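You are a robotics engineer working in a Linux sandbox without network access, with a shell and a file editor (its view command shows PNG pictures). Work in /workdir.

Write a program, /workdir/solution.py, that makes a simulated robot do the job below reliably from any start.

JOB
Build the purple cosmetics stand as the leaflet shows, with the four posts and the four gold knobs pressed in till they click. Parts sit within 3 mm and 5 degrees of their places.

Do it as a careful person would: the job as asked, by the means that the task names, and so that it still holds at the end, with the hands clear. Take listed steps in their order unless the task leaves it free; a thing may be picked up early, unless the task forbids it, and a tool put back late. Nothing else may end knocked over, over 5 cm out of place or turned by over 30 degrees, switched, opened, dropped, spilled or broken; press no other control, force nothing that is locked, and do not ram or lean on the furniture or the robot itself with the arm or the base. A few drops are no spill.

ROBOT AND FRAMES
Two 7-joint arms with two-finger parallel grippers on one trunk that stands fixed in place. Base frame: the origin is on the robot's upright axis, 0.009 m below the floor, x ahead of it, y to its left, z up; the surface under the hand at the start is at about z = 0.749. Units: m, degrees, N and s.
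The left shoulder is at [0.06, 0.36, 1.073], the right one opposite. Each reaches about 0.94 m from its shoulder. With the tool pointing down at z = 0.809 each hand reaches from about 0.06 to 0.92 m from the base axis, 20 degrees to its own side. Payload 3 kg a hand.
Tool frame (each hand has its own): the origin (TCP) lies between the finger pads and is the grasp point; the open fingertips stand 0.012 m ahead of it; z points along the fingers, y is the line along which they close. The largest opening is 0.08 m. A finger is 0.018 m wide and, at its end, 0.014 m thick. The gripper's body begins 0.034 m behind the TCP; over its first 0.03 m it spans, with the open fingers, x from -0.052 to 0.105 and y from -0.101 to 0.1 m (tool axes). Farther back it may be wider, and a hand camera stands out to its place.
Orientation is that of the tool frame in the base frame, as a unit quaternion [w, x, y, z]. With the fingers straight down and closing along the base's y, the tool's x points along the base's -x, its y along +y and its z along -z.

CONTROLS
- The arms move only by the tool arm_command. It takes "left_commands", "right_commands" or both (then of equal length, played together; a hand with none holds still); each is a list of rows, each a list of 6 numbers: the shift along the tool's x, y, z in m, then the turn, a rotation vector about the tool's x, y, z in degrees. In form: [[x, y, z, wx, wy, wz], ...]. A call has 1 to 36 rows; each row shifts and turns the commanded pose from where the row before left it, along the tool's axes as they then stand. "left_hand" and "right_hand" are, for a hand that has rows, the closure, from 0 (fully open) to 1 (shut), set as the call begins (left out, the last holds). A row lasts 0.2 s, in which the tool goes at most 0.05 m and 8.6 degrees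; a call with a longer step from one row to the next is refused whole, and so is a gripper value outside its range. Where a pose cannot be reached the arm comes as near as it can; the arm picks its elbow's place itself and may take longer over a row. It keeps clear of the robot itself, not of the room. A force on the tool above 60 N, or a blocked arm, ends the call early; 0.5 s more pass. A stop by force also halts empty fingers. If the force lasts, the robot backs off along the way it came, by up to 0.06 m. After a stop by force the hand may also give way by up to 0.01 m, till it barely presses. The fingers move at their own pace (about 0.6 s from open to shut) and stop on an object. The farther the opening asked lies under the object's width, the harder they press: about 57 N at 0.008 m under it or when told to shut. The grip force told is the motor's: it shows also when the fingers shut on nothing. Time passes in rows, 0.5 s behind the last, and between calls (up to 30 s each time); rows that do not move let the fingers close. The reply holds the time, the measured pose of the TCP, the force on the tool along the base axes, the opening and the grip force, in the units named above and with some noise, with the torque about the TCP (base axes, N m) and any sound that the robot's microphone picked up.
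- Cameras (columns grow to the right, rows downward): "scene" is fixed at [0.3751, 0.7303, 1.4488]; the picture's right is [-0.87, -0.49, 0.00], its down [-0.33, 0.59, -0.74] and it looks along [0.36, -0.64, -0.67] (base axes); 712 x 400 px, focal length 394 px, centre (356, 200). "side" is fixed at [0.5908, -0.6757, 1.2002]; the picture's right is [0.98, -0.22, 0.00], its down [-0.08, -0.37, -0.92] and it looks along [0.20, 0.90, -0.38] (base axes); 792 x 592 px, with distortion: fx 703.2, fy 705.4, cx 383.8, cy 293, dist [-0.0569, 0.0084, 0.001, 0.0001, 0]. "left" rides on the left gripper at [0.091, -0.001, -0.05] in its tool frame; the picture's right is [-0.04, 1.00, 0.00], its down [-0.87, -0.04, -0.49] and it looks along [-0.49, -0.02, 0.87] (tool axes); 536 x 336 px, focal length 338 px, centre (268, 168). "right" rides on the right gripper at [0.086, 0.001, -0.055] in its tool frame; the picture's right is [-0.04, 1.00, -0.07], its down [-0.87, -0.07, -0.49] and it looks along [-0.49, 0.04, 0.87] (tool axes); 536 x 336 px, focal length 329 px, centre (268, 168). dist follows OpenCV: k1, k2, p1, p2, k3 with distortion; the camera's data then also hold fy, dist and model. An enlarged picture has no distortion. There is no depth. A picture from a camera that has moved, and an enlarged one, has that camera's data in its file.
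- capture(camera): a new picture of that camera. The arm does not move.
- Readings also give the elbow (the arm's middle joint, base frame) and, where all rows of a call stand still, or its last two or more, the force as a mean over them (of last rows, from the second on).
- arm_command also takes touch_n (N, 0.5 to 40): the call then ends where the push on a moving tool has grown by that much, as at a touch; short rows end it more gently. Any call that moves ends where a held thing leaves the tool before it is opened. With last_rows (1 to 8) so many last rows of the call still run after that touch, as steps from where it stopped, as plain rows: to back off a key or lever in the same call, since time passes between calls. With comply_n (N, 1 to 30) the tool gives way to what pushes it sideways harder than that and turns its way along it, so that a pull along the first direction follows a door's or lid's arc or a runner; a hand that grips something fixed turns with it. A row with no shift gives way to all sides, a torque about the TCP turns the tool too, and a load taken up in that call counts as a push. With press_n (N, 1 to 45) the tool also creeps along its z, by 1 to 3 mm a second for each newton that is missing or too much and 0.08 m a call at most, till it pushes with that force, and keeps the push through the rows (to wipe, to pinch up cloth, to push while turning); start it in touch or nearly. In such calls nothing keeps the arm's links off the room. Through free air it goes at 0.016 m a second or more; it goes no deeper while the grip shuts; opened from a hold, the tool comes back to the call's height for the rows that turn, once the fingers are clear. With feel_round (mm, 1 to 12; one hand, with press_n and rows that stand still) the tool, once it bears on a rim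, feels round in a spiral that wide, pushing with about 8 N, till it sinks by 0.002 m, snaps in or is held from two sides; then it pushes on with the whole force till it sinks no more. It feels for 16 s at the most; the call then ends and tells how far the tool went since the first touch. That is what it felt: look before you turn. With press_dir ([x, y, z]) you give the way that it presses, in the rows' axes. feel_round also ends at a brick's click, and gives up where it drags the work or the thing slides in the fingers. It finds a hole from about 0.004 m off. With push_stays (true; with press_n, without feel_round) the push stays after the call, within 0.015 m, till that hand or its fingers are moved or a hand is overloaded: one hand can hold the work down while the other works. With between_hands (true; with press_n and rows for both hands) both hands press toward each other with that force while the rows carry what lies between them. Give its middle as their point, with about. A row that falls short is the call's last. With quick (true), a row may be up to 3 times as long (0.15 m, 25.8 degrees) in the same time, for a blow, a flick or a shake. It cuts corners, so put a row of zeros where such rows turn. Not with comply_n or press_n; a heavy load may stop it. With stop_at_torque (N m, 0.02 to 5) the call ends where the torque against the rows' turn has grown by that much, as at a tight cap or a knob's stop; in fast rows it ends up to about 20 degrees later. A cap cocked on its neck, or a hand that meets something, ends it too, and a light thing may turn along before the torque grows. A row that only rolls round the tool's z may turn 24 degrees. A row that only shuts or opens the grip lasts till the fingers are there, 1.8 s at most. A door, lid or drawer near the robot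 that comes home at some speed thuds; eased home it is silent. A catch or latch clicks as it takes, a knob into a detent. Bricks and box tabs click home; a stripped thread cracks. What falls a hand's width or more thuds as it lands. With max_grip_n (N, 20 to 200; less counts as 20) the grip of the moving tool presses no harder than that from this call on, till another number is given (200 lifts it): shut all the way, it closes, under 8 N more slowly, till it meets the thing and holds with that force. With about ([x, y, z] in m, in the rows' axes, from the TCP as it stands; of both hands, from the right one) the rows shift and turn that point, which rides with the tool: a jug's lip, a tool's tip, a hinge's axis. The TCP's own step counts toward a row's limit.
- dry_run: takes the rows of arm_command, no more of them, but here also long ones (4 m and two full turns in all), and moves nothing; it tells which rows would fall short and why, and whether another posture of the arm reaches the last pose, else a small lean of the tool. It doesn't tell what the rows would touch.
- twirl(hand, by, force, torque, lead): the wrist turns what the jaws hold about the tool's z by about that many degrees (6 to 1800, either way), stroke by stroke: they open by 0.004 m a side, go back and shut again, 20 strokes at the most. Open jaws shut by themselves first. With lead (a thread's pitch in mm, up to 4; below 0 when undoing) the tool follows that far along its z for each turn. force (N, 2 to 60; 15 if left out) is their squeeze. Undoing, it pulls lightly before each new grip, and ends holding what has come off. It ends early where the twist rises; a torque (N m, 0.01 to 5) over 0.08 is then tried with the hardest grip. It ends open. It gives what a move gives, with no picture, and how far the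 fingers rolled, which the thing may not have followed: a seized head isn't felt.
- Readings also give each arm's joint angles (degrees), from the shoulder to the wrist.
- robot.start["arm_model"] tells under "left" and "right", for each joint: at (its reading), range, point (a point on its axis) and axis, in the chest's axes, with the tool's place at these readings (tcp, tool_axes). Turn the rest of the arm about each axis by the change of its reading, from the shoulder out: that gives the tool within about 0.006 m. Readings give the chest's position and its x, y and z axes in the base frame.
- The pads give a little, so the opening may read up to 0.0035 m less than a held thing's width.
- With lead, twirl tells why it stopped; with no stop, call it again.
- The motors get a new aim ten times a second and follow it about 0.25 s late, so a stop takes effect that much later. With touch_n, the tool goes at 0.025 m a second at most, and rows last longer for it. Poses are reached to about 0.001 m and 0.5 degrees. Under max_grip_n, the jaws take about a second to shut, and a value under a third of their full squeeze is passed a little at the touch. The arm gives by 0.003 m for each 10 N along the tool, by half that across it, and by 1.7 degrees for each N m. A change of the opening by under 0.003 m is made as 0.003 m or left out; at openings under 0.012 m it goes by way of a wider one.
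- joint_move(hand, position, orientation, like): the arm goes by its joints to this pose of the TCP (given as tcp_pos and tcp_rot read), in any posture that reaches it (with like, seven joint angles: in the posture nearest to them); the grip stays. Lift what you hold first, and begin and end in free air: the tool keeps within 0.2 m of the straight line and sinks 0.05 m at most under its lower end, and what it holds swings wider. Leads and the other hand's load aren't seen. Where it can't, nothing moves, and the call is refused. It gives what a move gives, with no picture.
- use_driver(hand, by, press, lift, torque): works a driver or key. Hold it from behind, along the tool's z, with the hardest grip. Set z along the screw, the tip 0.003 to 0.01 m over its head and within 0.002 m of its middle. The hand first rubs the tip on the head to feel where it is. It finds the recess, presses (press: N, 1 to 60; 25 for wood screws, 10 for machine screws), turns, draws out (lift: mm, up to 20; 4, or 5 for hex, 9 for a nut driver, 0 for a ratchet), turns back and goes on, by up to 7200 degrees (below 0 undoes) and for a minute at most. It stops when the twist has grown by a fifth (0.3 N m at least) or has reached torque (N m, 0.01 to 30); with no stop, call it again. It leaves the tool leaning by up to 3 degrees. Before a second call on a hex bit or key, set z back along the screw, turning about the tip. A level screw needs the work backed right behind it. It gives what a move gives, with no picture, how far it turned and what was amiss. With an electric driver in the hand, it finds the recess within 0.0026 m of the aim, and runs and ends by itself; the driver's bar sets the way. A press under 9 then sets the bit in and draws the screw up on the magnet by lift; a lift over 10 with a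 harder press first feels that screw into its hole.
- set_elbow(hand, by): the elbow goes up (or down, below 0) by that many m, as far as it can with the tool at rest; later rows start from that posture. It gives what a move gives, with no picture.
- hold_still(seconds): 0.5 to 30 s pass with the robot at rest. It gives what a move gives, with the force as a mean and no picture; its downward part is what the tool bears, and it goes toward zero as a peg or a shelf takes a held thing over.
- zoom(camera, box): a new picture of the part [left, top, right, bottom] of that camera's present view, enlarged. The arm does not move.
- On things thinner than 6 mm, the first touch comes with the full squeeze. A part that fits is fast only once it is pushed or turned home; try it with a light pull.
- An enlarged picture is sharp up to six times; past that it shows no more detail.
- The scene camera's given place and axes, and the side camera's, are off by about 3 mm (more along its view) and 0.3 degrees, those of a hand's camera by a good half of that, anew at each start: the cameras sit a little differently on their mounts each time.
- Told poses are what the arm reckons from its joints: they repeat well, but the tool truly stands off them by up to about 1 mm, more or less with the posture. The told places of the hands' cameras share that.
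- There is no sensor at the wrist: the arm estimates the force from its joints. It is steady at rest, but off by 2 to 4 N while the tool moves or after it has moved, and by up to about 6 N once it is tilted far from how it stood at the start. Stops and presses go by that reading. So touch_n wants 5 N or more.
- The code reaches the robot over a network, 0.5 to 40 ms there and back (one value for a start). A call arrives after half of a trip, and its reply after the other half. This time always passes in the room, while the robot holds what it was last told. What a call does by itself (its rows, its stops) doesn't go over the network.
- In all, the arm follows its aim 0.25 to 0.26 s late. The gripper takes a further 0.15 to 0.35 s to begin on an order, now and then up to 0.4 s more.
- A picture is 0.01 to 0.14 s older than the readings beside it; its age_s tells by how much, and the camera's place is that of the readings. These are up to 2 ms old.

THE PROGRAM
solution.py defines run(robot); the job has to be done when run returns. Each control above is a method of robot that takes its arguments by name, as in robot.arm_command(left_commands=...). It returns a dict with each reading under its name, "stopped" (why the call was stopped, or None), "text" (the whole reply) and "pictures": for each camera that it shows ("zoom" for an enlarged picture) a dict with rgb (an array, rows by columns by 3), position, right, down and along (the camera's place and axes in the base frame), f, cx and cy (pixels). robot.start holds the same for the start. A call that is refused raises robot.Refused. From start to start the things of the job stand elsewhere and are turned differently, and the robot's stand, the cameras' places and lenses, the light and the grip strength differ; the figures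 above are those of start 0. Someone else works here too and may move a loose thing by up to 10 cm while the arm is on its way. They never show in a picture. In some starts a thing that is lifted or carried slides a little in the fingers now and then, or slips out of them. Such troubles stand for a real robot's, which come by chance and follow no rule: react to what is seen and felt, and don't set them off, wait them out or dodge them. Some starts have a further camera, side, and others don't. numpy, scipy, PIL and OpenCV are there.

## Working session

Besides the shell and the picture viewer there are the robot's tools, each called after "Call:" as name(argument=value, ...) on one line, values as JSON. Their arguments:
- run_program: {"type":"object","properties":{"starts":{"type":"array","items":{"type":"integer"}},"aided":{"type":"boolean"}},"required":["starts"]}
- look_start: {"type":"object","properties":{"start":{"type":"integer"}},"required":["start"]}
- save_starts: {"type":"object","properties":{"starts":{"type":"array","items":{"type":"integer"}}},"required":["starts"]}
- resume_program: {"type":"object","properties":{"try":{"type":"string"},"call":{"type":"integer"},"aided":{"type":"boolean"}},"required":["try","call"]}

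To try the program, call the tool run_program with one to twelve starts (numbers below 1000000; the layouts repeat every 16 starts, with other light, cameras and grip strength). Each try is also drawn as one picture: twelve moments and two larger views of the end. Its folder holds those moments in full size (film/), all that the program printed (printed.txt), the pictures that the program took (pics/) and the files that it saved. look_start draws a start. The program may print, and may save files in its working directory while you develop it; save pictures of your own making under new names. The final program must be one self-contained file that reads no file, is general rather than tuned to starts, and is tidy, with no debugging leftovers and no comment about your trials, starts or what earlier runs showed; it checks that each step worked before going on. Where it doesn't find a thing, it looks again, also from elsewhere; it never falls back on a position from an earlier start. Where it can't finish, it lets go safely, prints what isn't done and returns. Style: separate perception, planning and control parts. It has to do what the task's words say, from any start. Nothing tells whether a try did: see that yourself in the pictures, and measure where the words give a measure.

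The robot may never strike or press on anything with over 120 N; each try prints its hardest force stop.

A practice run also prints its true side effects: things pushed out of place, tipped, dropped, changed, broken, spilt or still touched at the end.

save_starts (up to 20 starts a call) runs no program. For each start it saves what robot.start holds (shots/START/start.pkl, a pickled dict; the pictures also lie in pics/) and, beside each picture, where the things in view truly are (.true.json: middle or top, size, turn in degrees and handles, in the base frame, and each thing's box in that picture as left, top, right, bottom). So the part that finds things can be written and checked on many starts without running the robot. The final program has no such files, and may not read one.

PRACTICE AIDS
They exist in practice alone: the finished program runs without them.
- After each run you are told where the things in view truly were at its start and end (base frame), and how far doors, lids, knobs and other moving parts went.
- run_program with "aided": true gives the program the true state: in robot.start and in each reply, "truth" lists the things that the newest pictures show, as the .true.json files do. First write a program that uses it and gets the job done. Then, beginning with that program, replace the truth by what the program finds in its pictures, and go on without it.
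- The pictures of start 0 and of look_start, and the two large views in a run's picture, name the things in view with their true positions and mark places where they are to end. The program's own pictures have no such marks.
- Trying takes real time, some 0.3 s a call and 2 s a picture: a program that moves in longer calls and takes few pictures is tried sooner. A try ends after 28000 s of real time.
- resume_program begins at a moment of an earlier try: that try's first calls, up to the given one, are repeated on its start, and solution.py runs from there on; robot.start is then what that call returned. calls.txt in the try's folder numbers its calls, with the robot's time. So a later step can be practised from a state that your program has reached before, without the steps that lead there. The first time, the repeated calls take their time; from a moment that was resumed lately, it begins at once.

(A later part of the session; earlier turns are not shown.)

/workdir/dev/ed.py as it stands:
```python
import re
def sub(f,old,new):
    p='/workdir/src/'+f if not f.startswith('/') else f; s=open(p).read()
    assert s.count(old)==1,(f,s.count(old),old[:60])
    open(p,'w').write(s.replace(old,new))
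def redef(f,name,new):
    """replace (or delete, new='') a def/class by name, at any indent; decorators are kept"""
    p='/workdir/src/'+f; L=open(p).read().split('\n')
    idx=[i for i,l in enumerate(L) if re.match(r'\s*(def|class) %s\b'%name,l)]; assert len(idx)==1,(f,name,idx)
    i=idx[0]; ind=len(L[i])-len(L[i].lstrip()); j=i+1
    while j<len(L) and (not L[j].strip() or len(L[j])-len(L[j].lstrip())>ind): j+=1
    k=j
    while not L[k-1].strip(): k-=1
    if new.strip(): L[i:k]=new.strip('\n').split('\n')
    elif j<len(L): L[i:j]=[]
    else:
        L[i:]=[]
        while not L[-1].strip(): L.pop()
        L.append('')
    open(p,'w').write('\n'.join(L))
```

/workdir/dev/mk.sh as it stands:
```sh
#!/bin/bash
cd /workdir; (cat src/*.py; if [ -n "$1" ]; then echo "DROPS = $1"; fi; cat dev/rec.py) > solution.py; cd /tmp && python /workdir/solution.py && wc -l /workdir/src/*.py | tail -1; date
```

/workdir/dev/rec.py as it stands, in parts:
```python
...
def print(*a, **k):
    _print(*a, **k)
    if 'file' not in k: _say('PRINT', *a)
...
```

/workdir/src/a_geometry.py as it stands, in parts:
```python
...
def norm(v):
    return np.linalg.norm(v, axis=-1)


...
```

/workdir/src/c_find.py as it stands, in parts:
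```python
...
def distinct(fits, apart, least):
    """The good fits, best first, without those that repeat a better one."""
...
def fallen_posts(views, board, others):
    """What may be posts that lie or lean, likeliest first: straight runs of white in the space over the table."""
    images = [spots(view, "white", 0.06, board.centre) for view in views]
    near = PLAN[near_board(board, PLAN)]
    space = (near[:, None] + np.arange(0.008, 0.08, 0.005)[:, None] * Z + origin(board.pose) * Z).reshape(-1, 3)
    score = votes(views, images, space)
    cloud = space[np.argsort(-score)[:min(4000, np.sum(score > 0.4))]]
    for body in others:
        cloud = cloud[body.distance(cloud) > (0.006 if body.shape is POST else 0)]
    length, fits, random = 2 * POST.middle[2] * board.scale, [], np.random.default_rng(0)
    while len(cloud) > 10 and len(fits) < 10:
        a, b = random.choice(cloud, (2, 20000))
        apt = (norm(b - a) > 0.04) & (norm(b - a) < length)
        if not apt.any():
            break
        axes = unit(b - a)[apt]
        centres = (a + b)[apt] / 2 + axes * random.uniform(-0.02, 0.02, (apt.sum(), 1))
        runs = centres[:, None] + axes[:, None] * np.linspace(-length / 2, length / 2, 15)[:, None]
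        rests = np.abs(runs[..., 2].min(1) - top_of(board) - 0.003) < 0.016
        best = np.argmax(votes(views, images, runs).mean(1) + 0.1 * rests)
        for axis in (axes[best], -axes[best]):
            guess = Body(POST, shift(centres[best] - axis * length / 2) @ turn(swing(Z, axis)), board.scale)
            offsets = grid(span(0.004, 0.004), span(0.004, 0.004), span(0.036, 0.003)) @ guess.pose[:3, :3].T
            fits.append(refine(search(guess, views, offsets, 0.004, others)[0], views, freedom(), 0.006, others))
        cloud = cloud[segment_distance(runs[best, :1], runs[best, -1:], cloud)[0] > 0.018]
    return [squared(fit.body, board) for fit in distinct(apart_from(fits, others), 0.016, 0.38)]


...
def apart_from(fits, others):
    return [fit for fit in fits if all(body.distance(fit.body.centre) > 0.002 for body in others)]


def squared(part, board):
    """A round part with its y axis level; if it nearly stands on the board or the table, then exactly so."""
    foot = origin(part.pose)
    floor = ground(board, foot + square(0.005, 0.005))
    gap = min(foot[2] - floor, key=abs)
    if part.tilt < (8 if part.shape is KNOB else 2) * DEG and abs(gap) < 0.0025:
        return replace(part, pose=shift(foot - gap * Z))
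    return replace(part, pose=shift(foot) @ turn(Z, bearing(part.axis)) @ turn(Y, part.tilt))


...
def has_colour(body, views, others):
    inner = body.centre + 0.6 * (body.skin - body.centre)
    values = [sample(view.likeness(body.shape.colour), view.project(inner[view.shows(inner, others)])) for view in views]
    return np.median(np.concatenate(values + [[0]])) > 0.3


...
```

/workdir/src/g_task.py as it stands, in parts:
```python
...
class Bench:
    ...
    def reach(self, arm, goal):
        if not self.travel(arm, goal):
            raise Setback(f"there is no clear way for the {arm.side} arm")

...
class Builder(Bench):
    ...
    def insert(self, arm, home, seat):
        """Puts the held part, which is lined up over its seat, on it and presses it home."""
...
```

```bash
        around = scene.bodies(TOP_SEAT if seat > TOP_SEAT else base, seat)
        rims = base.skin[norm((base.skin - origin(scene.seat(seat).pose))[:, :2]) < (0.02 if part.shape.round else 1)]
        views = self.crossed_views(arm, [(thinned(part.skin, 60), [base, *around]), (thinned(rims, 60), [part, *around])])
        fit = track(base, views, [part, *around], freedom(height=0.5 * MM, tilt=1e-6, yaw=3 * DEG))
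        if fit.quality < SEEN:
            raise Setback("the stand is not where it was")
        motion = fit.body.pose @ inverse(base.pose)
        seen = fit.views, scene.seat(seat).moved(motion), [fit.body, *around]
        scene.bottom = levelled(scene.bottom.moved(motion), scene.board)
        return seen


# ======================================================================================================
# Task: the leaflet's steps
# ======================================================================================================

PRESS_N = 50
ENTRY = {POST: 0.016, TOP: 0.042, KNOB: 0.01}       # how far over its place a part begins to go on
HOVER = 0.013                                       # how far over that it is lined up
PATIENCE = 6                                        # setbacks in a row that are borne


class Builder(Bench):
    """Takes the leaflet's steps one by one; after a setback it looks at everything anew and goes on from there."""

    def __init__(self, robot):
        super().__init__(robot)
        self.transfer = None        # that of the part in hand
        self.site = None            # where the bottom shelf is to go
        self.site_ready = False
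        self.clicked = set()
        self.silent_presses = Counter()

    def fetch(self, transfer):
        """Takes a part, after a last look at it from close by."""
        arm, part, scene = transfer.arm, transfer.part, self.scene
        self.confirmed = [body for body in self.confirmed if body is not part]
        arm.open_to(transfer.hold.opening)
        self.reach(arm, transfer.grasp @ shift(-(0.06 if part.shape.round else 0.15) * Z))
        view = self.picture(arm, widened(part.skin))
        fit = track(part, [view], scene.bodies(part), freedom(height=1e-6, tilt=1e-6, yaw=4 * DEG))
        if fit.quality < SEEN or norm(fit.body.centre - part.centre) > 0.008:
            raise Setback(f"the {part.shape.name} is not where it was")
        grasp = motion_between(part, fit.body.pose) @ transfer.grasp
        self.reach(arm, grasp)
        if arm.lower(grasp) > 0.003:
            raise Setback(f"the {arm.side} hand met something on its way to the {part.shape.name}")
        arm.grip()
        if not -0.004 < arm.opening - transfer.hold.width < 0.0025 or arm.opening < 1.5 * MM:
            arm.open_to(transfer.hold.opening)
            raise Setback(f"the {arm.side} hand did not get hold of the {part.shape.name}")
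        arm.load, self.transfer = part.moved(inverse(transfer.grasp)), transfer
        if part is scene.bottom:
            scene.bottom = None
        else:
            scene.loose.remove(part)
        self.rise(arm)

    def release(self, arm):
        arm.open_to(self.transfer.hold.opening)
        self.rise(arm)

    def deliver(self, arm):
        """Brings the held part to its goal; if that can't be done as it is held now, to a place to rest."""
        scene, transfer = self.scene, self.transfer
        planned = transfer.goal and ([transfer.goal] if transfer.goal.seat is None else seat_goals(scene))
        for goals in (planned, None):
            goals = goals or resting_goals(self.arms, scene, arm.load)
            if goals:
                cost, pose, goal = best_placing(arm, arm.load, transfer.hold.opening, goals, self.terrain())
                if np.isfinite(cost) and self.travel(arm, pose):
                    pose = self.line_up(arm, goal)
                    if pose is not None:
                        self.set_down(arm, pose) if goal.seat is None else self.insert(arm, pose, goal.seat)
                    return
        raise Setback(f"there is nowhere to put the {arm.load.shape.name}")

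    def sight_load(self, arm, goal):
        """Sees how the part lies in the fingers and where its goal is. Returns the tool's pose with the part there."""
        part = arm.load.moved(arm.pose)
        if goal.seat is None:
            target, around = goal, self.scene.bodies()
            views = self.crossed_views(arm, [(thinned(part.skin, 60), around)])
        else:
            views, target, around = self.view_seat(arm, goal.seat, part)
        fit = fit_in_hand(part, arm.pose, views, around)
        if fit.quality < SEEN:
            raise Setback(f"the {part.shape.name} is not to be made out in the hand")
        arm.load = part.moved(inverse(arm.pose) @ motion_between(part, fit.body.pose))
        return motion_between(fit.body, target.pose) @ arm.pose

    def line_up(self, arm, goal):
        """Steers the held part by sight to just over its goal.

        Returns the tool's pose with the part there, or None if it has slid so that it takes a new plan.
        """
        height = HOVER + (0 if goal.seat is None else ENTRY[arm.load.shape])
        for _ in range(5):
            pose = self.sight_load(arm, goal)
            hover = shift(height * Z) @ pose
            if arm.off(hover) < 0.006:
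                return pose
            if arm.off(shift(arm.height_over(pose) * Z) @ pose) > 0.01:
                if np.isinf(pose_costs(arm.kinematics, pose[None], arm.opening, self.terrain(), arm.load)[0]):
                    return None
                self.reach(arm, pose)
            if arm.lower(hover) > 0.004:
                raise Setback(f"something is in the way of the {arm.load.shape.name}")
        raise Setback(f"the {arm.load.shape.name} does not stay over its place")

    def set_down(self, arm, pose):
        if arm.lower(shift(-0.001 * Z) @ pose) > 0.006:
            raise Setback(f"something is in the way of the {arm.load.shape.name}")
        part = arm.load.moved(pose)
        if part.shape is BOTTOM:
            self.scene.bottom = part
        else:
            self.scene.loose.append(part)
        self.release(arm)
        self.in_doubt = True

    def insert(self, arm, home, seat):
        """Puts the held part, which is lined up over its seat, on it and presses it home."""
        shape = arm.load.shape
        unloaded, clicks = arm.force(), self.link.clicks
        on_rim = 0.7 * ENTRY[shape]
        if arm.lower(home) > on_rim:
            arm.feel_for_hole()
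            if arm.height_over(home) > on_rim and self.link.clicks == clicks:
                raise Setback(f"the {shape.name} does not go onto its seat")
        if shape is TOP:
            arm.press(unloaded, 25 if arm.height_over(home) > 0.002 else 4, origin(home)[2] - 0.006)
        elif self.link.clicks == clicks:
            arm.press(unloaded, PRESS_N if lean_of(home) < 20 * DEG else 12, origin(home)[2] - 0.006)
        self.scene.seated.add(seat)
        if self.link.clicks > clicks:
            self.clicked.add(seat)
        self.release(arm)
        self.check_seat(arm, seat)

    def check_seat(self, arm, seat):
        views, expected, around = self.view_seat(arm, seat, self.scene.seat(seat))
        fit = refine(expected, views, freedom(tilt=2 * DEG, yaw=2 * DEG), 0.004, around)
        if fit.quality < SEEN or norm(fit.body.centre - expected.centre) > 0.0025:
            raise Setback(f"the {expected.shape.name} does not look seated")

    def press_home(self, seat):
        """Presses a part that is on its seat, but has not clicked, with the fingertips."""
        plan = fingertip_pose(self.arms, self.scene, seat)
        if not plan:
            raise Setback(f"no hand reaches the {SEATS[seat][0].name} on its seat")
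        arm, pose = plan
        arm.open_to(0)
        self.reach(arm, shift(0.03 * Z) @ pose)
        unloaded, clicks = arm.force(), self.link.clicks
        arm.lower(pose)
        if self.link.clicks == clicks:
            arm.press(unloaded, PRESS_N, origin(pose)[2] - 0.005)
        self.silent_presses[seat] += abs(arm.height_over(pose)) < 0.002
        if self.link.clicks > clicks or self.silent_presses[seat] >= 2:
            self.clicked.add(seat)
        self.rise(arm)
        self.check_seat(arm, seat)

    def prepare_site(self):
        """Step 1: the bottom shelf lies flat on the board, in reach, with room to take the knobs around it."""
        scene, transfer = self.scene, None
        if self.site is None or norm(origin(self.site - scene.bottom.pose)) > 0.008:
            sites = building_sites(self.arms, scene)
            if sites and not np.allclose(sites[0].pose, scene.bottom.pose, atol=1e-3):
                transfer = plan_transfer(self.arms, scene, scene.bottom, sites[:12] + sites[12::20])
            self.site = transfer.goal.pose if transfer else scene.bottom.pose
        built = replace(scene, bottom=replace(scene.bottom, pose=self.site), seated=set(range(len(SEATS))), loose=[])
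        for knob in knobs_in_the_way(self.arms, scene, self.site):
            aside = plan_transfer(self.arms, scene, knob, resting_goals(self.arms, scene, knob, built.bodies()))
            if aside:
                return self.fetch(aside)
        if transfer:
            return self.fetch(transfer)
        self.site_ready = True

    def fetch_next(self):
        """Takes the loose part of the present step that is easiest to bring to a seat."""
        scene, goals = self.scene, seat_goals(self.scene)
        shape = SEATS[goals[0].seat][0]
        parts = sorted((body for body in scene.loose if body.shape is shape),
                       key=lambda body: body.tilt + min(norm(arm.kinematics.shoulder - body.centre) for arm in self.arms))
        if not parts:
            raise Setback(f"a {shape.name} is not to be found")
        for plan, part in product((plan_transfer, plan_relay), parts):
            transfer = plan(self.arms, scene, part, goals)
            if transfer:
                return self.fetch(transfer)
        raise Setback(f"no hand can take a {shape.name} as it lies")

    def step(self):
        """Does the next thing that is needed."""
        holder = next((arm for arm in self.arms if arm.load), None)
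        if self.in_doubt:
            for arm in self.arms:
                self.rise(arm)
            self.survey()
        elif holder:
            self.deliver(holder)
        elif not self.site_ready:
            self.prepare_site()
        elif self.scene.seated - self.scene.home:
            self.press_home(min(self.scene.seated - self.scene.home))
        else:
            self.fetch_next()
        self.clicked &= self.scene.seated
        self.scene.home = self.scene.seated & (self.clicked | {TOP_SEAT})

    def undone(self):
        return [shape.name for n, (shape, _) in enumerate(SEATS) if not self.scene or n not in self.scene.home]

    def build(self):
        tries = Counter()
        while self.undone() and tries[len(self.undone())] < 40:
            tries[len(self.undone())] += 1
            try:
                self.step()
            except Setback as setback:
                print(f"Setback: {setback}.")
                self.in_doubt = True
                tries[len(self.undone())] += 5
        for arm in self.arms:
            self.park(arm)
        print("Not done:", self.undone())


def run(robot):
    Builder(robot).build()
EOF
python - <<'EOF'
import sys; sys.path.insert(0,'/workdir/dev')
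from ed import *
R='/workdir/dev/rec.py'
sub(R,"'find_scene track","'find_stand standing_posts fallen_posts likely_knobs track")
sub(R,"    if isinstance(x, (float, np.floating))","    if isinstance(x, list) and x and isinstance(x[0], Body) and x[0].shape is not RINGS and len(x) < 9 and x[0].shape.round: return ' '.join(str((b.centre * 1000).round().astype(int).tolist()) for b in x)\n    if isinstance(x, (float, np.floating))")
sub(R,"_call = Link.call","""_refine = refine
def refine(*a, **k):
    import sys
    if sys._getframe(1).f_code.co_name not in ('check_seat', 'get_bearings', 'calibrate'): return _refine(*a, **k)
    _EV.append(('refine', _pack(a), {n: _pack(v) for n, v in k.items()})); r = _refine(*a, **k)
    _say('#%d refine' % (len(_EV) - 1), _desc(r), 'off', ((r.body.centre - a[0].centre) * 1000).round(1), 'scale %.4f' % r.body.scale); return r
_call = Link.call""")
# the unseen box is a plain height
sub('a_geometry.py','''UNSEEN = Shape("the space that the parts may take up", boxes=[(-420, 420, -200, 170, 0, 175)])
''','')
sub('g_task.py','''        return terrain_of(self.scene).with_bodies([Body(UNSEEN, self.scene.board.pose)] * self.in_doubt)''','''        terrain = terrain_of(self.scene)
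        return Terrain(np.maximum(terrain.height, top_of(self.scene.board) + TALLEST)) if self.in_doubt else terrain''')
sub('a_geometry.py','''TOP_SEAT = 4
''','''TOP_SEAT = 4
TALLEST = 0.175     # about the height of the whole stand
''')
EOF
dev/mk.sh && cd dev && cat > /tmp/a.py <<'EOF'
import sys; sys.path.insert(0,'/workdir/dev')
from ev import *
import time
r=Run('016_start12')
S.UNSEEN=Shape("the space that the parts may take up", boxes=[(-420, 420, -200, 170, 0, 175)])
_d=S.distinct
def dd(f,a,l):
    k=_d(f,a,0.1); 
    if f and f[0].body.shape.round: print('    ',[round(x.quality,2) for x in k][:8])
    return _d(f,a,l)
S.distinct=dd
for n in (2,6,7,26,29):
    views,last,held=r[n]; t=time.time()
    sc=find_stand(views,last,held); print(n,sc.seated)
    for f in (standing_posts,fallen_posts,likely_knobs):
        o=f(views,sc.board,sc.bodies()); print('  ',f.__name__,[(b.centre*1000).round().tolist() for b in o],round(time.time()-t,1)); sc.loose+=o
EOF
python /tmp/a.py | sed 's/np.float64//g'
```

```text
 1958 total
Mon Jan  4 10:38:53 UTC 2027
2 set()
     [(0.66), (0.61), (0.57), (0.53), (0.3), (0.28), (0.27), (0.24)]
   standing_posts [[706.0, -409.0, 840.0], [715.0, -364.0, 840.0], [796.0, -347.0, 840.0], [800.0, -400.0, 840.0]] 2.8
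     [(0.48), (0.39), (0.37), (0.34), (0.31)]
   fallen_posts [[897.0, -299.0, 773.0], [916.0, -130.0, 767.0]] 3.9
     [(0.56), (0.55), (0.55), (0.54), (0.26), (0.25), (0.24), (0.24)]
   likely_knobs [[528.0, -473.0, 762.0], [563.0, -270.0, 776.0], [620.0, -376.0, 776.0], [844.0, -446.0, 776.0], [932.0, -574.0, 778.0]] 5.1
6 set()
     [(0.65), (0.63), (0.62), (0.57), (0.3), (0.25), (0.24), (0.23)]
   standing_posts [[800.0, -400.0, 840.0], [715.0, -365.0, 840.0], [707.0, -410.0, 840.0], [796.0, -348.0, 840.0]] 2.8
     [(0.44), (0.41), (0.33), (0.33), (0.28)]
   fallen_posts [[898.0, -295.0, 770.0], [893.0, -337.0, 774.0]] 4.0
     [(0.6), (0.51), (0.49), (0.46), (0.35), (0.29), (0.25), (0.24)]
   likely_knobs [[563.0, -270.0, 776.0], [620.0, -376.0, 776.0], [529.0, -473.0, 762.0], [844.0, -447.0, 776.0], [1100.0, -562.0, 769.0], [846.0, -484.0, 774.0], [864.0, -497.0, 762.0]] 5.2
7 set()
     [(0.59), (0.59), (0.57), (0.51), (0.29), (0.28), (0.28), (0.26)]
   standing_posts [[800.0, -400.0, 840.0], [715.0, -365.0, 840.0], [707.0, -410.0, 840.0], [796.0, -347.0, 840.0]] 4.1
     [(0.41), (0.35), (0.32), (0.32), (0.3)]
   fallen_posts [[899.0, -296.0, 770.0]] 5.7
     [(0.61), (0.58), (0.51), (0.5), (0.31), (0.27), (0.24), (0.21)]
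   likely_knobs [[563.0, -270.0, 776.0], [843.0, -447.0, 776.0], [528.0, -473.0, 762.0], [620.0, -376.0, 776.0], [843.0, -486.0, 762.0], [337.0, -452.0, 775.0]] 7.5
26 {0, 1, 2}
     [(0.23), (0.22), (0.22), (0.22), (0.22), (0.2), (0.2), (0.19)]
   standing_posts [] 20.8
     [(0.41), (0.4), (0.39), (0.38), (0.36)]
   fallen_posts [[895.0, -317.0, 774.0], [886.0, -331.0, 788.0], [923.0, -61.0, 769.0], [901.0, -331.0, 762.0]] 21.8
     [(0.6), (0.59), (0.57), (0.56), (0.32), (0.27), (0.25), (0.25)]
   likely_knobs [[529.0, -473.0, 762.0], [844.0, -446.0, 776.0], [620.0, -376.0, 776.0], [563.0, -270.0, 776.0], [468.0, -528.0, 773.0], [600.0, -477.0, 768.0], [943.0, -604.0, 772.0], [883.0, 264.0, 775.0]] 23.1
29 {0, 1, 2}
     [(0.29), (0.26), (0.22), (0.21), (0.21), (0.2), (0.2), (0.2)]
   standing_posts [] 2.8
     [(0.53), (0.43), (0.37)]
   fallen_posts [[636.0, -261.0, 772.0], [898.0, -296.0, 771.0]] 3.8
     [(0.62), (0.61), (0.56), (0.56), (0.22), (0.22), (0.21), (0.2)]
   likely_knobs [[563.0, -270.0, 776.0], [620.0, -376.0, 776.0], [843.0, -446.0, 776.0], [528.0, -473.0, 762.0]] 5.0
```

```bash
cd /workdir && python - <<'EOF'
import sys; sys.path.insert(0,'/workdir/dev')
from ed import *
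sub('c_find.py','''    return [squared(fit.body, board) for fit in distinct(apart_from(fits, others), 0.016, 0.38)]''','''    fits = [fit for fit in apart_from(fits, others) if has_colour(fit.body, views, others)]
    return [squared(fit.body, board) for fit in distinct(fits, 0.016, 0.38)]''')
EOF
cat > dev/sum.py <<'EOF'
# compact summary of runs: sum.py first_run_number
import sys,glob,re,os
for d in sorted(glob.glob('/workdir/runs/*')):
    n=int(os.path.basename(d).split('_')[0])
    if n<int(sys.argv[1]) or (len(sys.argv)>2 and n>int(sys.argv[2])) or not os.path.exists(d+'/log.txt'): continue
    L=open(d+'/log.txt').read(); q={}
    for m in re.finditer(r'#(\d+) (\w+) .*?Fit\(q([\d.]+) n\[.*?\] (\w+)',L): q.setdefault(m[2][-5:]+':'+m[4][:4],[]).append((float(m[3]),m[1]))
    print(os.path.basename(d),' '.join('%s %.2f#%s'%(k,*min(v)) for k,v in q.items() if min(v)[0]<.55),'| setbacks at',re.findall(r'^ *(\d+) .*PRINT Setback',L,re.M),'snaps',L.count("snap"),'thuds',L.count('thud'),'feel',L.count('feel_for_hole'),'tip',L.count('press_home'),'setdown',L.count('set_down'),'cpu',re.findall(r'cpu (\d+)',L))
EOF
dev/mk.sh
```

```text
 1959 total
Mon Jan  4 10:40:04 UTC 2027
```

Call:
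run_program(starts=[12,0,1,3])

```text
start 12: the program crashed; ended at 98 s after 39 calls; force stops 0; side effects: none; picture: runs/021_start12/film.png
truly, at the start (base frame, m): bottom shelf middle [0.681, -0.157, 0.779], turned -106.0 degrees; top shelf middle [0.749, 0.047, 0.779], turned -4.0 degrees; stand post middle [0.715, -0.365, 0.839], turned -140.0 degrees; stand post middle [0.796, -0.348, 0.839], turned -83.0 degrees; stand post middle [0.706, -0.409, 0.839], turned 83.0 degrees; stand post middle [0.8, -0.4, 0.839], turned 36.0 degrees; post knob middle [0.563, -0.269, 0.775], turned 41.0 degrees; post knob middle [0.843, -0.446, 0.775], turned -111.0 degrees; post knob middle [0.62, -0.376, 0.775], turned -65.0 degrees; post knob middle [0.528, -0.473, 0.761], turned 133.0 degrees; stand board middle [0.733, -0.175, 0.762], turned -97.0 degrees; perfume box middle [0.671, -0.747, 0.768], turned -144.0 degrees
truly, at the end (base frame, m): bottom shelf middle [0.681, -0.157, 0.779], turned -106.0 degrees; top shelf middle [0.749, 0.047, 0.779], turned -4.0 degrees; stand post middle [0.715, -0.365, 0.839], turned -140.0 degrees; stand post middle [0.796, -0.348, 0.839], turned -83.0 degrees; stand post middle [0.706, -0.409, 0.839], turned 83.0 degrees; stand post middle [0.8, -0.4, 0.839], turned 36.0 degrees; post knob middle [0.563, -0.269, 0.775], turned 41.0 degrees; post knob middle [0.843, -0.446, 0.775], turned -111.0 degrees; post knob middle [0.62, -0.376, 0.775], turned -65.0 degrees; post knob middle [0.528, -0.473, 0.761], turned 133.0 degrees
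Traceback (most recent call last):
  File "solution.py", line 2045, in run
    _B.append(Builder(robot)); _B[0].build()
                               ~~~~~~~~~~~^^
  File "solution.py", line 1948, in build
    self.step()
    ~~~~~~~~~^^
  File "solution.py", line 1928, in step
    self.survey()
    ~~~~~~~~~~~^^
  File "solution.py", line 1999, in g
    try: r = f(*a, **k)
             ~^^^^^^^^^
  File "solution.py", line 1691, in survey
    self.find_loose_parts(views, held, dismissed)
    ~~~~~~~~~~~~~~~~~~~~~^^^^^^^^^^^^^^^^^^^^^^^^
  File "solution.py", line 1702, in find_loose_parts
    if scene.lacks(shape, held) > 0 and not same_part(guess, dismissed):
                                            ^^^^^^^^^
NameError: name 'same_part' is not defined

start 0: the program crashed; ended at 94 s after 42 calls; force stops 0; side effects: none; picture: runs/021_start0/film.png
truly, at the start (base frame, m): bottom shelf middle [0.747, 0.086, 0.778], turned 98.0 degrees; top shelf middle [0.662, 0.363, 0.776], turned 146.0 degrees; stand post middle [0.767, -0.038, 0.833], turned 163.0 degrees; stand post middle [0.843, -0.051, 0.833], turned 30.0 degrees; stand post middle [0.784, -0.104, 0.833], turned -14.0 degrees; stand post middle [0.856, -0.09, 0.833], turned 120.0 degrees; post knob middle [0.775, -0.161, 0.774], turned 152.0 degrees; post knob middle [0.898, -0.189, 0.76], turned -170.0 degrees; post knob middle [0.604, 0.098, 0.774], turned -69.0 degrees; post knob middle [0.663, -0.014, 0.774], turned 154.0 degrees; stand board middle [0.748, 0.092, 0.761], turned -83.0 degrees
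truly, at the end (base frame, m): bottom shelf middle [0.747, 0.086, 0.778], turned 98.0 degrees; top shelf middle [0.662, 0.363, 0.776], turned 146.0 degrees; stand post middle [0.767, -0.038, 0.833], turned 163.0 degrees; stand post middle [0.843, -0.051, 0.833], turned 30.0 degrees; stand post middle [0.784, -0.104, 0.833], turned -14.0 degrees; stand post middle [0.856, -0.09, 0.833], turned 120.0 degrees; post knob middle [0.775, -0.161, 0.774], turned 152.0 degrees; post knob middle [0.898, -0.189, 0.76], turned -170.0 degrees; post knob middle [0.604, 0.098, 0.774], turned -69.0 degrees; post knob middle [0.663, -0.014, 0.774], turned 154.0 degrees
Traceback (most recent call last):
  File "solution.py", line 2045, in run
    _B.append(Builder(robot)); _B[0].build()
                               ~~~~~~~~~~~^^
  File "solution.py", line 1948, in build
    self.step()
    ~~~~~~~~~^^
  File "solution.py", line 1928, in step
    self.survey()
    ~~~~~~~~~~~^^
  File "solution.py", line 1999, in g
    try: r = f(*a, **k)
             ~^^^^^^^^^
  File "solution.py", line 1691, in survey
    self.find_loose_parts(views, held, dismissed)
    ~~~~~~~~~~~~~~~~~~~~~^^^^^^^^^^^^^^^^^^^^^^^^
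  File "solution.py", line 1702, in find_loose_parts
    if scene.lacks(shape, held) > 0 and not same_part(guess, dismissed):
                                            ^^^^^^^^^
NameError: name 'same_part' is not defined

start 1: the program crashed; ended at 94 s after 38 calls; force stops 0; side effects: none; picture: runs/021_start1/film.png
truly, at the start (base frame, m): bottom shelf middle [0.727, 0.003, 0.781], turned 174.0 degrees; top shelf middle [0.737, 0.257, 0.781], turned -153.0 degrees; stand post middle [0.787, -0.109, 0.84], turned -15.0 degrees; stand post middle [0.83, -0.108, 0.84], turned 179.0 degrees; stand post middle [0.791, -0.18, 0.84], turned -59.0 degrees; stand post middle [0.861, -0.192, 0.84], turned -56.0 degrees; post knob middle [0.603, 0.113, 0.777], turned 137.0 degrees; post knob middle [0.926, -0.259, 0.761], turned -16.0 degrees; post knob middle [0.784, -0.287, 0.762], turned -29.0 degrees; post knob middle [0.625, -0.213, 0.777], turned -77.0 degrees; stand board middle [0.756, 0.034, 0.763], turned -84.0 degrees
truly, at the end (base frame, m): bottom shelf middle [0.727, 0.003, 0.781], turned 174.0 degrees; top shelf middle [0.737, 0.257, 0.781], turned -153.0 degrees; stand post middle [0.787, -0.109, 0.84], turned -15.0 degrees; stand post middle [0.83, -0.108, 0.84], turned 179.0 degrees; stand post middle [0.791, -0.18, 0.84], turned -59.0 degrees; stand post middle [0.861, -0.192, 0.84], turned -56.0 degrees; post knob middle [0.603, 0.113, 0.777], turned 137.0 degrees; post knob middle [0.926, -0.259, 0.761], turned -16.0 degrees; post knob middle [0.784, -0.287, 0.762], turned -29.0 degrees; post knob middle [0.625, -0.213, 0.777], turned -77.0 degrees; perfume box middle [0.887, -0.598, 0.769], turned -53.0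 degrees
Traceback (most recent call last):
  File "solution.py", line 2045, in run
    _B.append(Builder(robot)); _B[0].build()
                               ~~~~~~~~~~~^^
  File "solution.py", line 1948, in build
    self.step()
    ~~~~~~~~~^^
  File "solution.py", line 1928, in step
    self.survey()
    ~~~~~~~~~~~^^
  File "solution.py", line 1999, in g
    try: r = f(*a, **k)
             ~^^^^^^^^^
  File "solution.py", line 1691, in survey
    self.find_loose_parts(views, held, dismissed)
    ~~~~~~~~~~~~~~~~~~~~~^^^^^^^^^^^^^^^^^^^^^^^^
  File "solution.py", line 1702, in find_loose_parts
    if scene.lacks(shape, held) > 0 and not same_part(guess, dismissed):
                                            ^^^^^^^^^
NameError: name 'same_part' is not defined

start 3: the program crashed; ended at 94 s after 39 calls; force stops 0; side effects: none; picture: runs/021_start3/film.png
truly, at the start (base frame, m): bottom shelf middle [0.625, 0.167, 0.771], turned 23.0 degrees; top shelf middle [0.722, 0.376, 0.771], turned -177.0 degrees; stand post middle [0.723, -0.046, 0.831], turned 177.0 degrees; stand post middle [0.819, -0.059, 0.831], turned -32.0 degrees; stand post middle [0.757, -0.115, 0.831], turned 63.0 degrees; stand post middle [0.824, -0.09, 0.831], turned -61.0 degrees; post knob middle [0.588, 0.038, 0.767], turned 98.0 degrees; post knob middle [0.845, -0.244, 0.753], turned -137.0 degrees; post knob middle [0.662, 0.016, 0.767], turned -91.0 degrees; post knob middle [0.689, -0.259, 0.753], turned -152.0 degrees; stand board middle [0.735, 0.12, 0.754], turned -84.0 degrees
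truly, at the end (base frame, m): bottom shelf middle [0.625, 0.167, 0.771], turned 23.0 degrees; top shelf middle [0.722, 0.376, 0.771], turned -177.0 degrees; stand post middle [0.723, -0.046, 0.831], turned 177.0 degrees; stand post middle [0.819, -0.059, 0.831], turned -32.0 degrees; stand post middle [0.757, -0.115, 0.831], turned 63.0 degrees; stand post middle [0.824, -0.09, 0.831], turned -61.0 degrees; post knob middle [0.588, 0.038, 0.767], turned 98.0 degrees; post knob middle [0.845, -0.244, 0.753], turned -137.0 degrees; post knob middle [0.662, 0.016, 0.767], turned -91.0 degrees; post knob middle [0.689, -0.259, 0.753], turned -152.0 degrees; perfume box middle [0.87, -0.527, 0.785], turned -98.0 degrees
Traceback (most recent call last):
  File "solution.py", line 2045, in run
    _B.append(Builder(robot)); _B[0].build()
                               ~~~~~~~~~~~^^
  File "solution.py", line 1948, in build
    self.step()
    ~~~~~~~~~^^
  File "solution.py", line 1928, in step
    self.survey()
    ~~~~~~~~~~~^^
  File "solution.py", line 1999, in g
    try: r = f(*a, **k)
             ~^^^^^^^^^
  File "solution.py", line 1691, in survey
    self.find_loose_parts(views, held, dismissed)
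    ~~~~~~~~~~~~~~~~~~~~~^^^^^^^^^^^^^^^^^^^^^^^^
  File "solution.py", line 1702, in find_loose_parts
    if scene.lacks(shape, held) > 0 and not same_part(guess, dismissed):
                                            ^^^^^^^^^
NameError: name 'same_part' is not defined
```

```bash
cd /workdir && cat > dev/lint.py <<'EOF'
import ast,dis,builtins,glob,re,types,sys
src=''.join(open(f).read() for f in sorted(glob.glob('/workdir/src/*.py')))
m=types.ModuleType('m'); sys.modules['m']=m; code=compile(src,'s','exec'); exec(code,m.__dict__); bad=0
def walk(c):
    global bad
    for i in dis.get_instructions(c):
        if i.opname=='LOAD_GLOBAL' and i.argval not in m.__dict__ and not hasattr(builtins,i.argval): print('UNDEFINED',i.argval,'in',c.co_name); bad=1
    for k in c.co_consts:
        if isinstance(k,types.CodeType): walk(k)
walk(code); tree=ast.parse(src)
defs={n.name for n in ast.walk(tree) if isinstance(n,(ast.FunctionDef,ast.ClassDef))}|{n.id for a in tree.body if isinstance(a,ast.Assign) for t in a.targets for n in ast.walk(t) if isinstance(n,ast.Name)}
stores={n.attr for n in ast.walk(tree) if isinstance(n,ast.Attribute) and isinstance(n.ctx,ast.Store)}|{n.target.id for n in ast.walk(tree) if isinstance(n,ast.AnnAssign)}|{'CELL','CORNER','CELLS'}
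loads={n.id for n in ast.walk(tree) if isinstance(n,ast.Name) and isinstance(n.ctx,ast.Load)}|{n.attr for n in ast.walk(tree) if isinstance(n,ast.Attribute) and isinstance(n.ctx,ast.Load)}
un=(defs|stores)-loads-{'run','__init__'}
if un: print('unused',un)
for n in ast.walk(tree):
    if isinstance(n,ast.Attribute) and isinstance(n.value,ast.Name) and n.value.id in('self','arm','scene','view','part','fit','body','transfer','goal','hold') and n.attr not in defs|stores: print('NO ATTR',n.value.id,n.attr,n.lineno); bad=1
if len(sys.argv)>1: print('long',[i+1 for i,l in enumerate(src.split('\n')) if len(l)>120])
sys.exit(bad)
EOF
python - <<'EOF'
import sys; sys.path.insert(0,'/workdir/dev')
from ed import *
sub('c_find.py','''def squared(part, board):''','''def same_part(guess, known):
    """The one of the known parts that is at the place of the guess, or None."""
    return next((part for part in known if part.shape is guess.shape and norm(part.centre - guess.centre) < 0.004), None)


def squared(part, board):''')
EOF
sed -i 's#cd /tmp && python#python dev/lint.py \&\& cd /tmp \&\& python#' dev/mk.sh; dev/mk.sh
```

```text
unused {'PATIENCE'}
 1964 total
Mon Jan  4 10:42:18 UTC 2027
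```

Call:
run_program(starts=[12,1])

```text
start 12: the program ran to its end; ended at 645 s after 375 calls; force stops 0; side effects: none; picture: runs/022_start12/film.png
truly, at the start (base frame, m): bottom shelf middle [0.681, -0.157, 0.779], turned -106.0 degrees; top shelf middle [0.749, 0.047, 0.779], turned -4.0 degrees; stand post middle [0.715, -0.365, 0.839], turned -140.0 degrees; stand post middle [0.796, -0.348, 0.839], turned -83.0 degrees; stand post middle [0.706, -0.409, 0.839], turned 83.0 degrees; stand post middle [0.8, -0.4, 0.839], turned 36.0 degrees; post knob middle [0.563, -0.269, 0.775], turned 41.0 degrees; post knob middle [0.843, -0.446, 0.775], turned -111.0 degrees; post knob middle [0.62, -0.376, 0.775], turned -65.0 degrees; post knob middle [0.528, -0.473, 0.761], turned 133.0 degrees; stand board middle [0.733, -0.175, 0.762], turned -97.0 degrees; perfume box middle [0.671, -0.747, 0.768], turned -144.0 degrees
truly, at the end (base frame, m): bottom shelf middle [0.683, -0.156, 0.779], turned -106.0 degrees; top shelf middle [0.683, -0.156, 0.905], turned 74.0 degrees; stand post middle [0.712, -0.264, 0.855], turned -127.0 degrees; stand post middle [0.764, -0.078, 0.855], turned -84.0 degrees; stand post middle [0.654, -0.047, 0.855], turned 108.0 degrees; stand post middle [0.601, -0.233, 0.855], turned 48.0 degrees; post knob middle [0.654, -0.047, 0.933], turned -52.0 degrees; post knob middle [0.712, -0.264, 0.933], turned -51.0 degrees; post knob middle [0.764, -0.078, 0.933], turned -110.0 degrees; post knob middle [0.601, -0.233, 0.933], turned 163.0 degrees
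Not done: []

start 1: the program crashed; ended at 1095 s after 516 calls; force stops 1, the hardest at 68 N; side effects: none; picture: runs/022_start1/film.png
truly, at the start (base frame, m): bottom shelf middle [0.727, 0.003, 0.781], turned 174.0 degrees; top shelf middle [0.737, 0.257, 0.781], turned -153.0 degrees; stand post middle [0.787, -0.109, 0.84], turned -15.0 degrees; stand post middle [0.83, -0.108, 0.84], turned 179.0 degrees; stand post middle [0.791, -0.18, 0.84], turned -59.0 degrees; stand post middle [0.861, -0.192, 0.84], turned -56.0 degrees; post knob middle [0.603, 0.113, 0.777], turned 137.0 degrees; post knob middle [0.926, -0.259, 0.761], turned -16.0 degrees; post knob middle [0.784, -0.287, 0.762], turned -29.0 degrees; post knob middle [0.625, -0.213, 0.777], turned -77.0 degrees; stand board middle [0.756, 0.034, 0.763], turned -84.0 degrees
truly, at the end (base frame, m): bottom shelf middle [0.728, 0.004, 0.781], turned 173.0 degrees; top shelf middle [0.728, 0.004, 0.906], turned 173.0 degrees; stand post middle [0.625, -0.042, 0.857], turned 23.0 degrees; stand post middle [0.817, -0.065, 0.857], turned -169.0 degrees; stand post middle [0.639, 0.072, 0.857], turned -36.0 degrees; stand post middle [0.831, 0.05, 0.857], turned -79.0 degrees; post knob middle [0.639, 0.072, 0.935], turned -139.0 degrees; post knob middle [0.926, -0.259, 0.761], turned -16.0 degrees; post knob middle [0.631, 0.215, 0.776], turned 90.0 degrees; post knob middle [0.625, -0.042, 0.935], turned -39.0 degrees; stand board middle [0.756, 0.034, 0.763], turned -84.0 degrees; stand leaflet middle [1.061, 0.073, 0.883], turned -80.0 degrees
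Setback: the post slipped out of the right hand.
Setback: the knob slipped out of the right hand.
Setback: the knob is not to be made out in the hand.
Setback: the knob slipped out of the right hand.
Setback: the knob slipped out of the right hand.
Setback: the left arm was stopped in row 17 (left hand): the force on the tool passed its limit at 68 N (the readings are from after the stop) (hand on the other arm); the commanded pose is now the measured one.
Setback: the right hand did not get where it was sent.
Traceback (most recent call last):
  File "solution.py", line 2050, in run
    _B.append(Builder(robot)); _B[0].build()
                               ~~~~~~~~~~~^^
  File "solution.py", line 1959, in build
    self.park(arm)
    ~~~~~~~~~^^^^^
  File "solution.py", line 1606, in park
    return self.travel(arm, parking_pose(arm.kinematics), make_way=False)
           ~~~~~~~~~~~^^^^^^^^^^^^^^^^^^^^^^^^^^^^^^^^^^^^^^^^^^^^^^^^^^^
  File "solution.py", line 2042, in _dropping
    return _travel(self, arm, goal, *a, **k)
  File "solution.py", line 2004, in g
    try: r = f(*a, **k)
             ~^^^^^^^^^
  File "solution.py", line 1592, in travel
    arm.settle(tool_pose(ways[-1]), within=0.012)
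    ~~~~~~~~~~^^^^^^^^^^^^^^^^^^^^^^^^^^^^^^^^^^^
  File "solution.py", line 1497, in settle
    raise Setback(f"the {self.side} hand did not get where it was sent")
<run_path>.Setback: the right hand did not get where it was sent
```

```bash
cd /workdir && cat > dev/lg.sh <<'EOF'
#!/bin/bash
# lg.sh run from to [grep-pattern]
d=$(ls -d /workdir/runs/* | grep -E "(/$1|start$1)$" | tail -1)
awk -v a=${2:-0} -v b=${3:-9999} '{ if ($1 ~ /^[0-9]+$/) n=$1; if (n>=a && n<=b) print }' $d/log.txt | grep -E "${4:-.}" | sed -E 's/ \([0-9.]+s\)//; s/ -> True//; s/, /,/g; s/  +/ /g; s/\.0\b//g; s/ t0 a0//g; s/right/R/g; s/left/L/g; s/\{.[RL] hand out of reach[^}]*\}/OOR/' | cut -c1-${W:-200}
EOF
chmod +x dev/lg.sh; W=170 dev/lg.sh 1 0 9999 'fetch|PRINT|fit_closely|set_down|insert|plan_relay|thud'
```

```text
 42 108.2 #6 fit_closely knob@[602.9,112.6,776.8] -> Fit(q0.80 n[264,244] knob@[602.6,112.6,777.5] t0.3 a-178)
 46 118.2 #7 fit_closely knob@[624.2,-213.3,776.8] -> Fit(q0.80 n[238,235] knob@[624.4,-213.4,777.5] t0.2 a133.6)
 50 129.6 #8 fit_closely knob@[783.9,-286.4,770] t0 a-136.6 -> Fit(q0.78 n[236,250] knob@[783.7,-286.8,771.5] t0.1 a48.6)
 53 137.6 #9 fit_closely knob@[925.5,-253.7,762.4] -> Fit(q0.76 n[234,250] knob@[926,-258.9,761.3] t89.3 a-106.2)
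 53 137.6 fetch Transfer(c0.00 R post@[790.1,-180.1,840.5] hold[0,0,126.4] pitch0 op27 grasp P[790.1,-180.1,890.8] l0 y60 goal [637,70,781] seat 3)
 71 181.7 insert R P[636.9,70.9,906.8] l0.4 y84 3
 85 197.1 fetch Transfer(c0.19 R post@[786.8,-108.9,840.5] hold[0,0,126.4] pitch0 op27 grasp P[786.8,-108.9,890.8] l0 y30 goal [624,-43,781] seat 0)
 106 227.8 insert R P[624.5,-42.6,908] l0.1 y68.5 0
 119 241.9 fetch Transfer(c0.19 R post@[830,-108.3,840.5] hold[0,0,126.4] pitch15 op27 grasp P[830,-108.3,890.8] l15 y15 goal [816,-64,781] seat 1)
 130 260.6 PRINT Setback: the post slipped out of the R hand.
 146 298.6 #33 fit_closely knob@[923.8,-256.8,765.9] t0 a-82.6 -> Fit(q0.44 n[218,215] knob@[925.6,-258.7,761.9] t67.6 a-118)
 149 303.5 #34 fit_closely knob@[923.8,-256.8,765.9] t0 a-82.6 -> Fit(q0.72 n[207,277,128,220] knob@[926,-259,761.3] t89.5 a-106)
 149 303.5 fetch Transfer(c0.20 R post@[831.3,-107.1,840.5] hold[0,0,126.4] pitch15 op27 grasp P[831.3,-107.1,890.8] l15 y15 goal [816,-64,781] seat 1)
 170 335.9 insert R P[817.9,-63.6,907.6] l15.5 y22.7 1
 184 351.1 fetch Transfer(c0.73 R post@[860.6,-192.3,840.5] hold[0,0,126.4] pitch30 op27 grasp P[860.6,-192.3,890.8] l30 y60 goal [829,50,781] seat 2)
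 210 409.9 insert R P[829.6,49.8,906.7] l30.2 y38.6 2
 246 464.8 fetch Transfer(c0.05 L top shelf@[736.5,256.9,780.9] t0 a26.9 hold[0,0,23] pitch0 op20 grasp P[736.5,256.9,787.5] l0 y-63.1 goal [727,3,890] seat 4)
 274 509.4 insert L P[727.1,2.9,912.3] l0.2 y-96.6 4
 285 527.9 fetch Transfer(c0.26 R knob@[624.5,-213.4,776.8] hold[0,0,16.5] pitch15 op39 grasp P[624.5,-213.4,781] l15 y30 goal [625,-42,923] seat 5)
 317 582.1 insert R P[624.6,-42.5,939.3] l15.4 y67.8 5
 327 592.6 fetch Transfer(c0.93 R knob@[602.7,112.6,776.8] hold[-3,0,16.5] pitch15 op39 grasp P[599.7,112.6,781] l15 y-0 goal [637,72,923] seat 8)
 351 642.1 insert R P[638.5,69.8,939.9] l15.1 y84 8
 365 656.4 fetch Transfer(c0.33 R knob@[783.7,-286.8,771.5] t0.1 a48.6 hold[0,0,16.5] pitch15 op39 grasp P[783.7,-286.8,775.7] l14.9 y78.5 goal [816,-64,923] seat 6)
 377 679.1 . arm_command R [0.8004,-0.1704,0.9328] F [1.2,-0.2,-1.9] w 0 15.9 {'stopped': 'stopped in row 13 (R hand): the held thing L the tool; the comm','heard': 'thud
 377 679.1 PRINT Setback: the knob slipped out of the R hand.
 392 712.6 #81 fit_closely knob@[824.3,-284.8,762.4] -> Fit(q0.52 n[212,223] knob@[824.4,-283.8,763.7] t59.8 a123.5)
 396 722.7 #82 fit_closely knob@[824.3,-284.8,762.4] -> Fit(q0.83 n[214,229,54,260] knob@[826.2,-287.3,761.8] t89.6 a-71.1)
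 399 730.9 #83 fit_closely knob@[921.4,-256.3,765] t0 a-138.7 -> Fit(q0.60 n[219,219] knob@[925.2,-258.5,763] t65.5 a-118.6)
 399 730.9 #86 plan_relay knob@[925.2,-258.5,763] t65.5 a-118.6 -> None
 399 730.9 #88 plan_relay knob@[826.2,-287.3,761.8] t89.6 a-71.1 -> Transfer(c5.58 R knob@[826.2,-287.3,761.8] t89.6 a-71.1 hold[3,0,16.5] pitch90 op39 grasp P[827.6,-291
 399 730.9 fetch Transfer(c5.58 R knob@[826.2,-287.3,761.8] t89.6 a-71.1 hold[3,0,16.5] pitch90 op39 grasp P[827.6,-291.2,764.8] l0.4 y108.9 goal [664,-173,776] seat None
 411 780.6 PRINT Setback: the knob is not to be made out in the hand.
 412 784.3 . arm_command R [0.6715,-0.1872,1.0077] F [0.8,0.5,-2.5] w 0 16.1 {'stopped': 'stopped in row 15 (R hand): the held thing L the tool; the comm','heard': 'thud'
 412 784.3 PRINT Setback: the knob slipped out of the R hand.
 427 822.9 #94 fit_closely knob@[662.9,76.2,906.7] t0 a-138.9 -> Fit(q0.25 n[196,214] knob@[664.7,82.6,909.1] t121.5 a84.3)
 434 839.5 #95 fit_closely knob@[646,47.4,761] t0 a157.1 -> Fit(q0.46 n[231,166] knob@[657.5,51.1,774.5] t110.6 a-7.1)
 438 848.7 #96 fit_closely knob@[646,47.4,761] t0 a157.1 -> Fit(q0.35 n[183,159,143,36] knob@[657.5,51.4,773.7] t110.6 a-6.6)
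 442 860.3 #97 fit_closely knob@[670.6,-176.4,776.8] -> Fit(q0.79 n[261,240] knob@[670.4,-181.1,777.1] t150.5 a-90.5)
 442 860.3 #100 plan_relay knob@[925.2,-258.5,763] t65.5 a-118.6 -> None
 442 860.3 #102 plan_relay knob@[670.4,-181.1,777.1] t150.5 a-90.5 -> Transfer(c6.25 R knob@[670.4,-181.1,777.1] t150.5 a-90.5 hold[6,0,10] pitch120 op39 grasp P[670.3,-1
 442 860.3 fetch Transfer(c6.25 R knob@[670.4,-181.1,777.1] t150.5 a-90.5 hold[6,0,10] pitch120 op39 grasp P[670.3,-185.2,782.1] l30.5 y89.5 goal [618,216,776] seat None)
 456 920.3 PRINT Setback: the knob slipped out of the R hand.
 472 958.2 #107 fit_closely knob@[644.3,-161.8,776.8] -> Fit(q0.79 n[249,279] knob@[643,-163.5,777.5] t150.5 a-87)
 477 973.3 #108 fit_closely knob@[921.5,-256.7,766.2] t0 a-140.6 -> Fit(q0.51 n[281,172] knob@[925.7,-259.5,761.4] t110.2 a-86.8)
 482 985.3 #109 fit_closely knob@[921.5,-256.7,766.2] t0 a-140.6 -> Fit(q0.78 n[216,180,218,218] knob@[925.8,-259,761.3] t89.5 a-105.9)
 482 985.3 #112 plan_relay knob@[925.8,-259,761.3] t89.5 a-105.9 -> None
 482 985.3 #114 plan_relay knob@[643,-163.5,777.5] t150.5 a-87 -> Transfer(c6.26 R knob@[643,-163.5,777.5] t150.5 a-87 hold[6,0,10] pitch120 op39 grasp P[643.2,-167.5,782
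 482 985.3 fetch Transfer(c6.26 R knob@[643,-163.5,777.5] t150.5 a-87 hold[6,0,10] pitch120 op39 grasp P[643.2,-167.5,782.5] l30.5 y93 goal [618,216,776] seat None)
 504 1064.2 set_down R P[627.4,216.2,781.5] l29.7 y-179.1
 512 1085.9 PRINT Setback: the L arm was stopped in row 17 (L hand): the force on the tool passed its limit at 68 N (the readings are from after the stop) (hand on the ot
 514 1089.5 PRINT Setback: the R hand did not get where it was sent.
```

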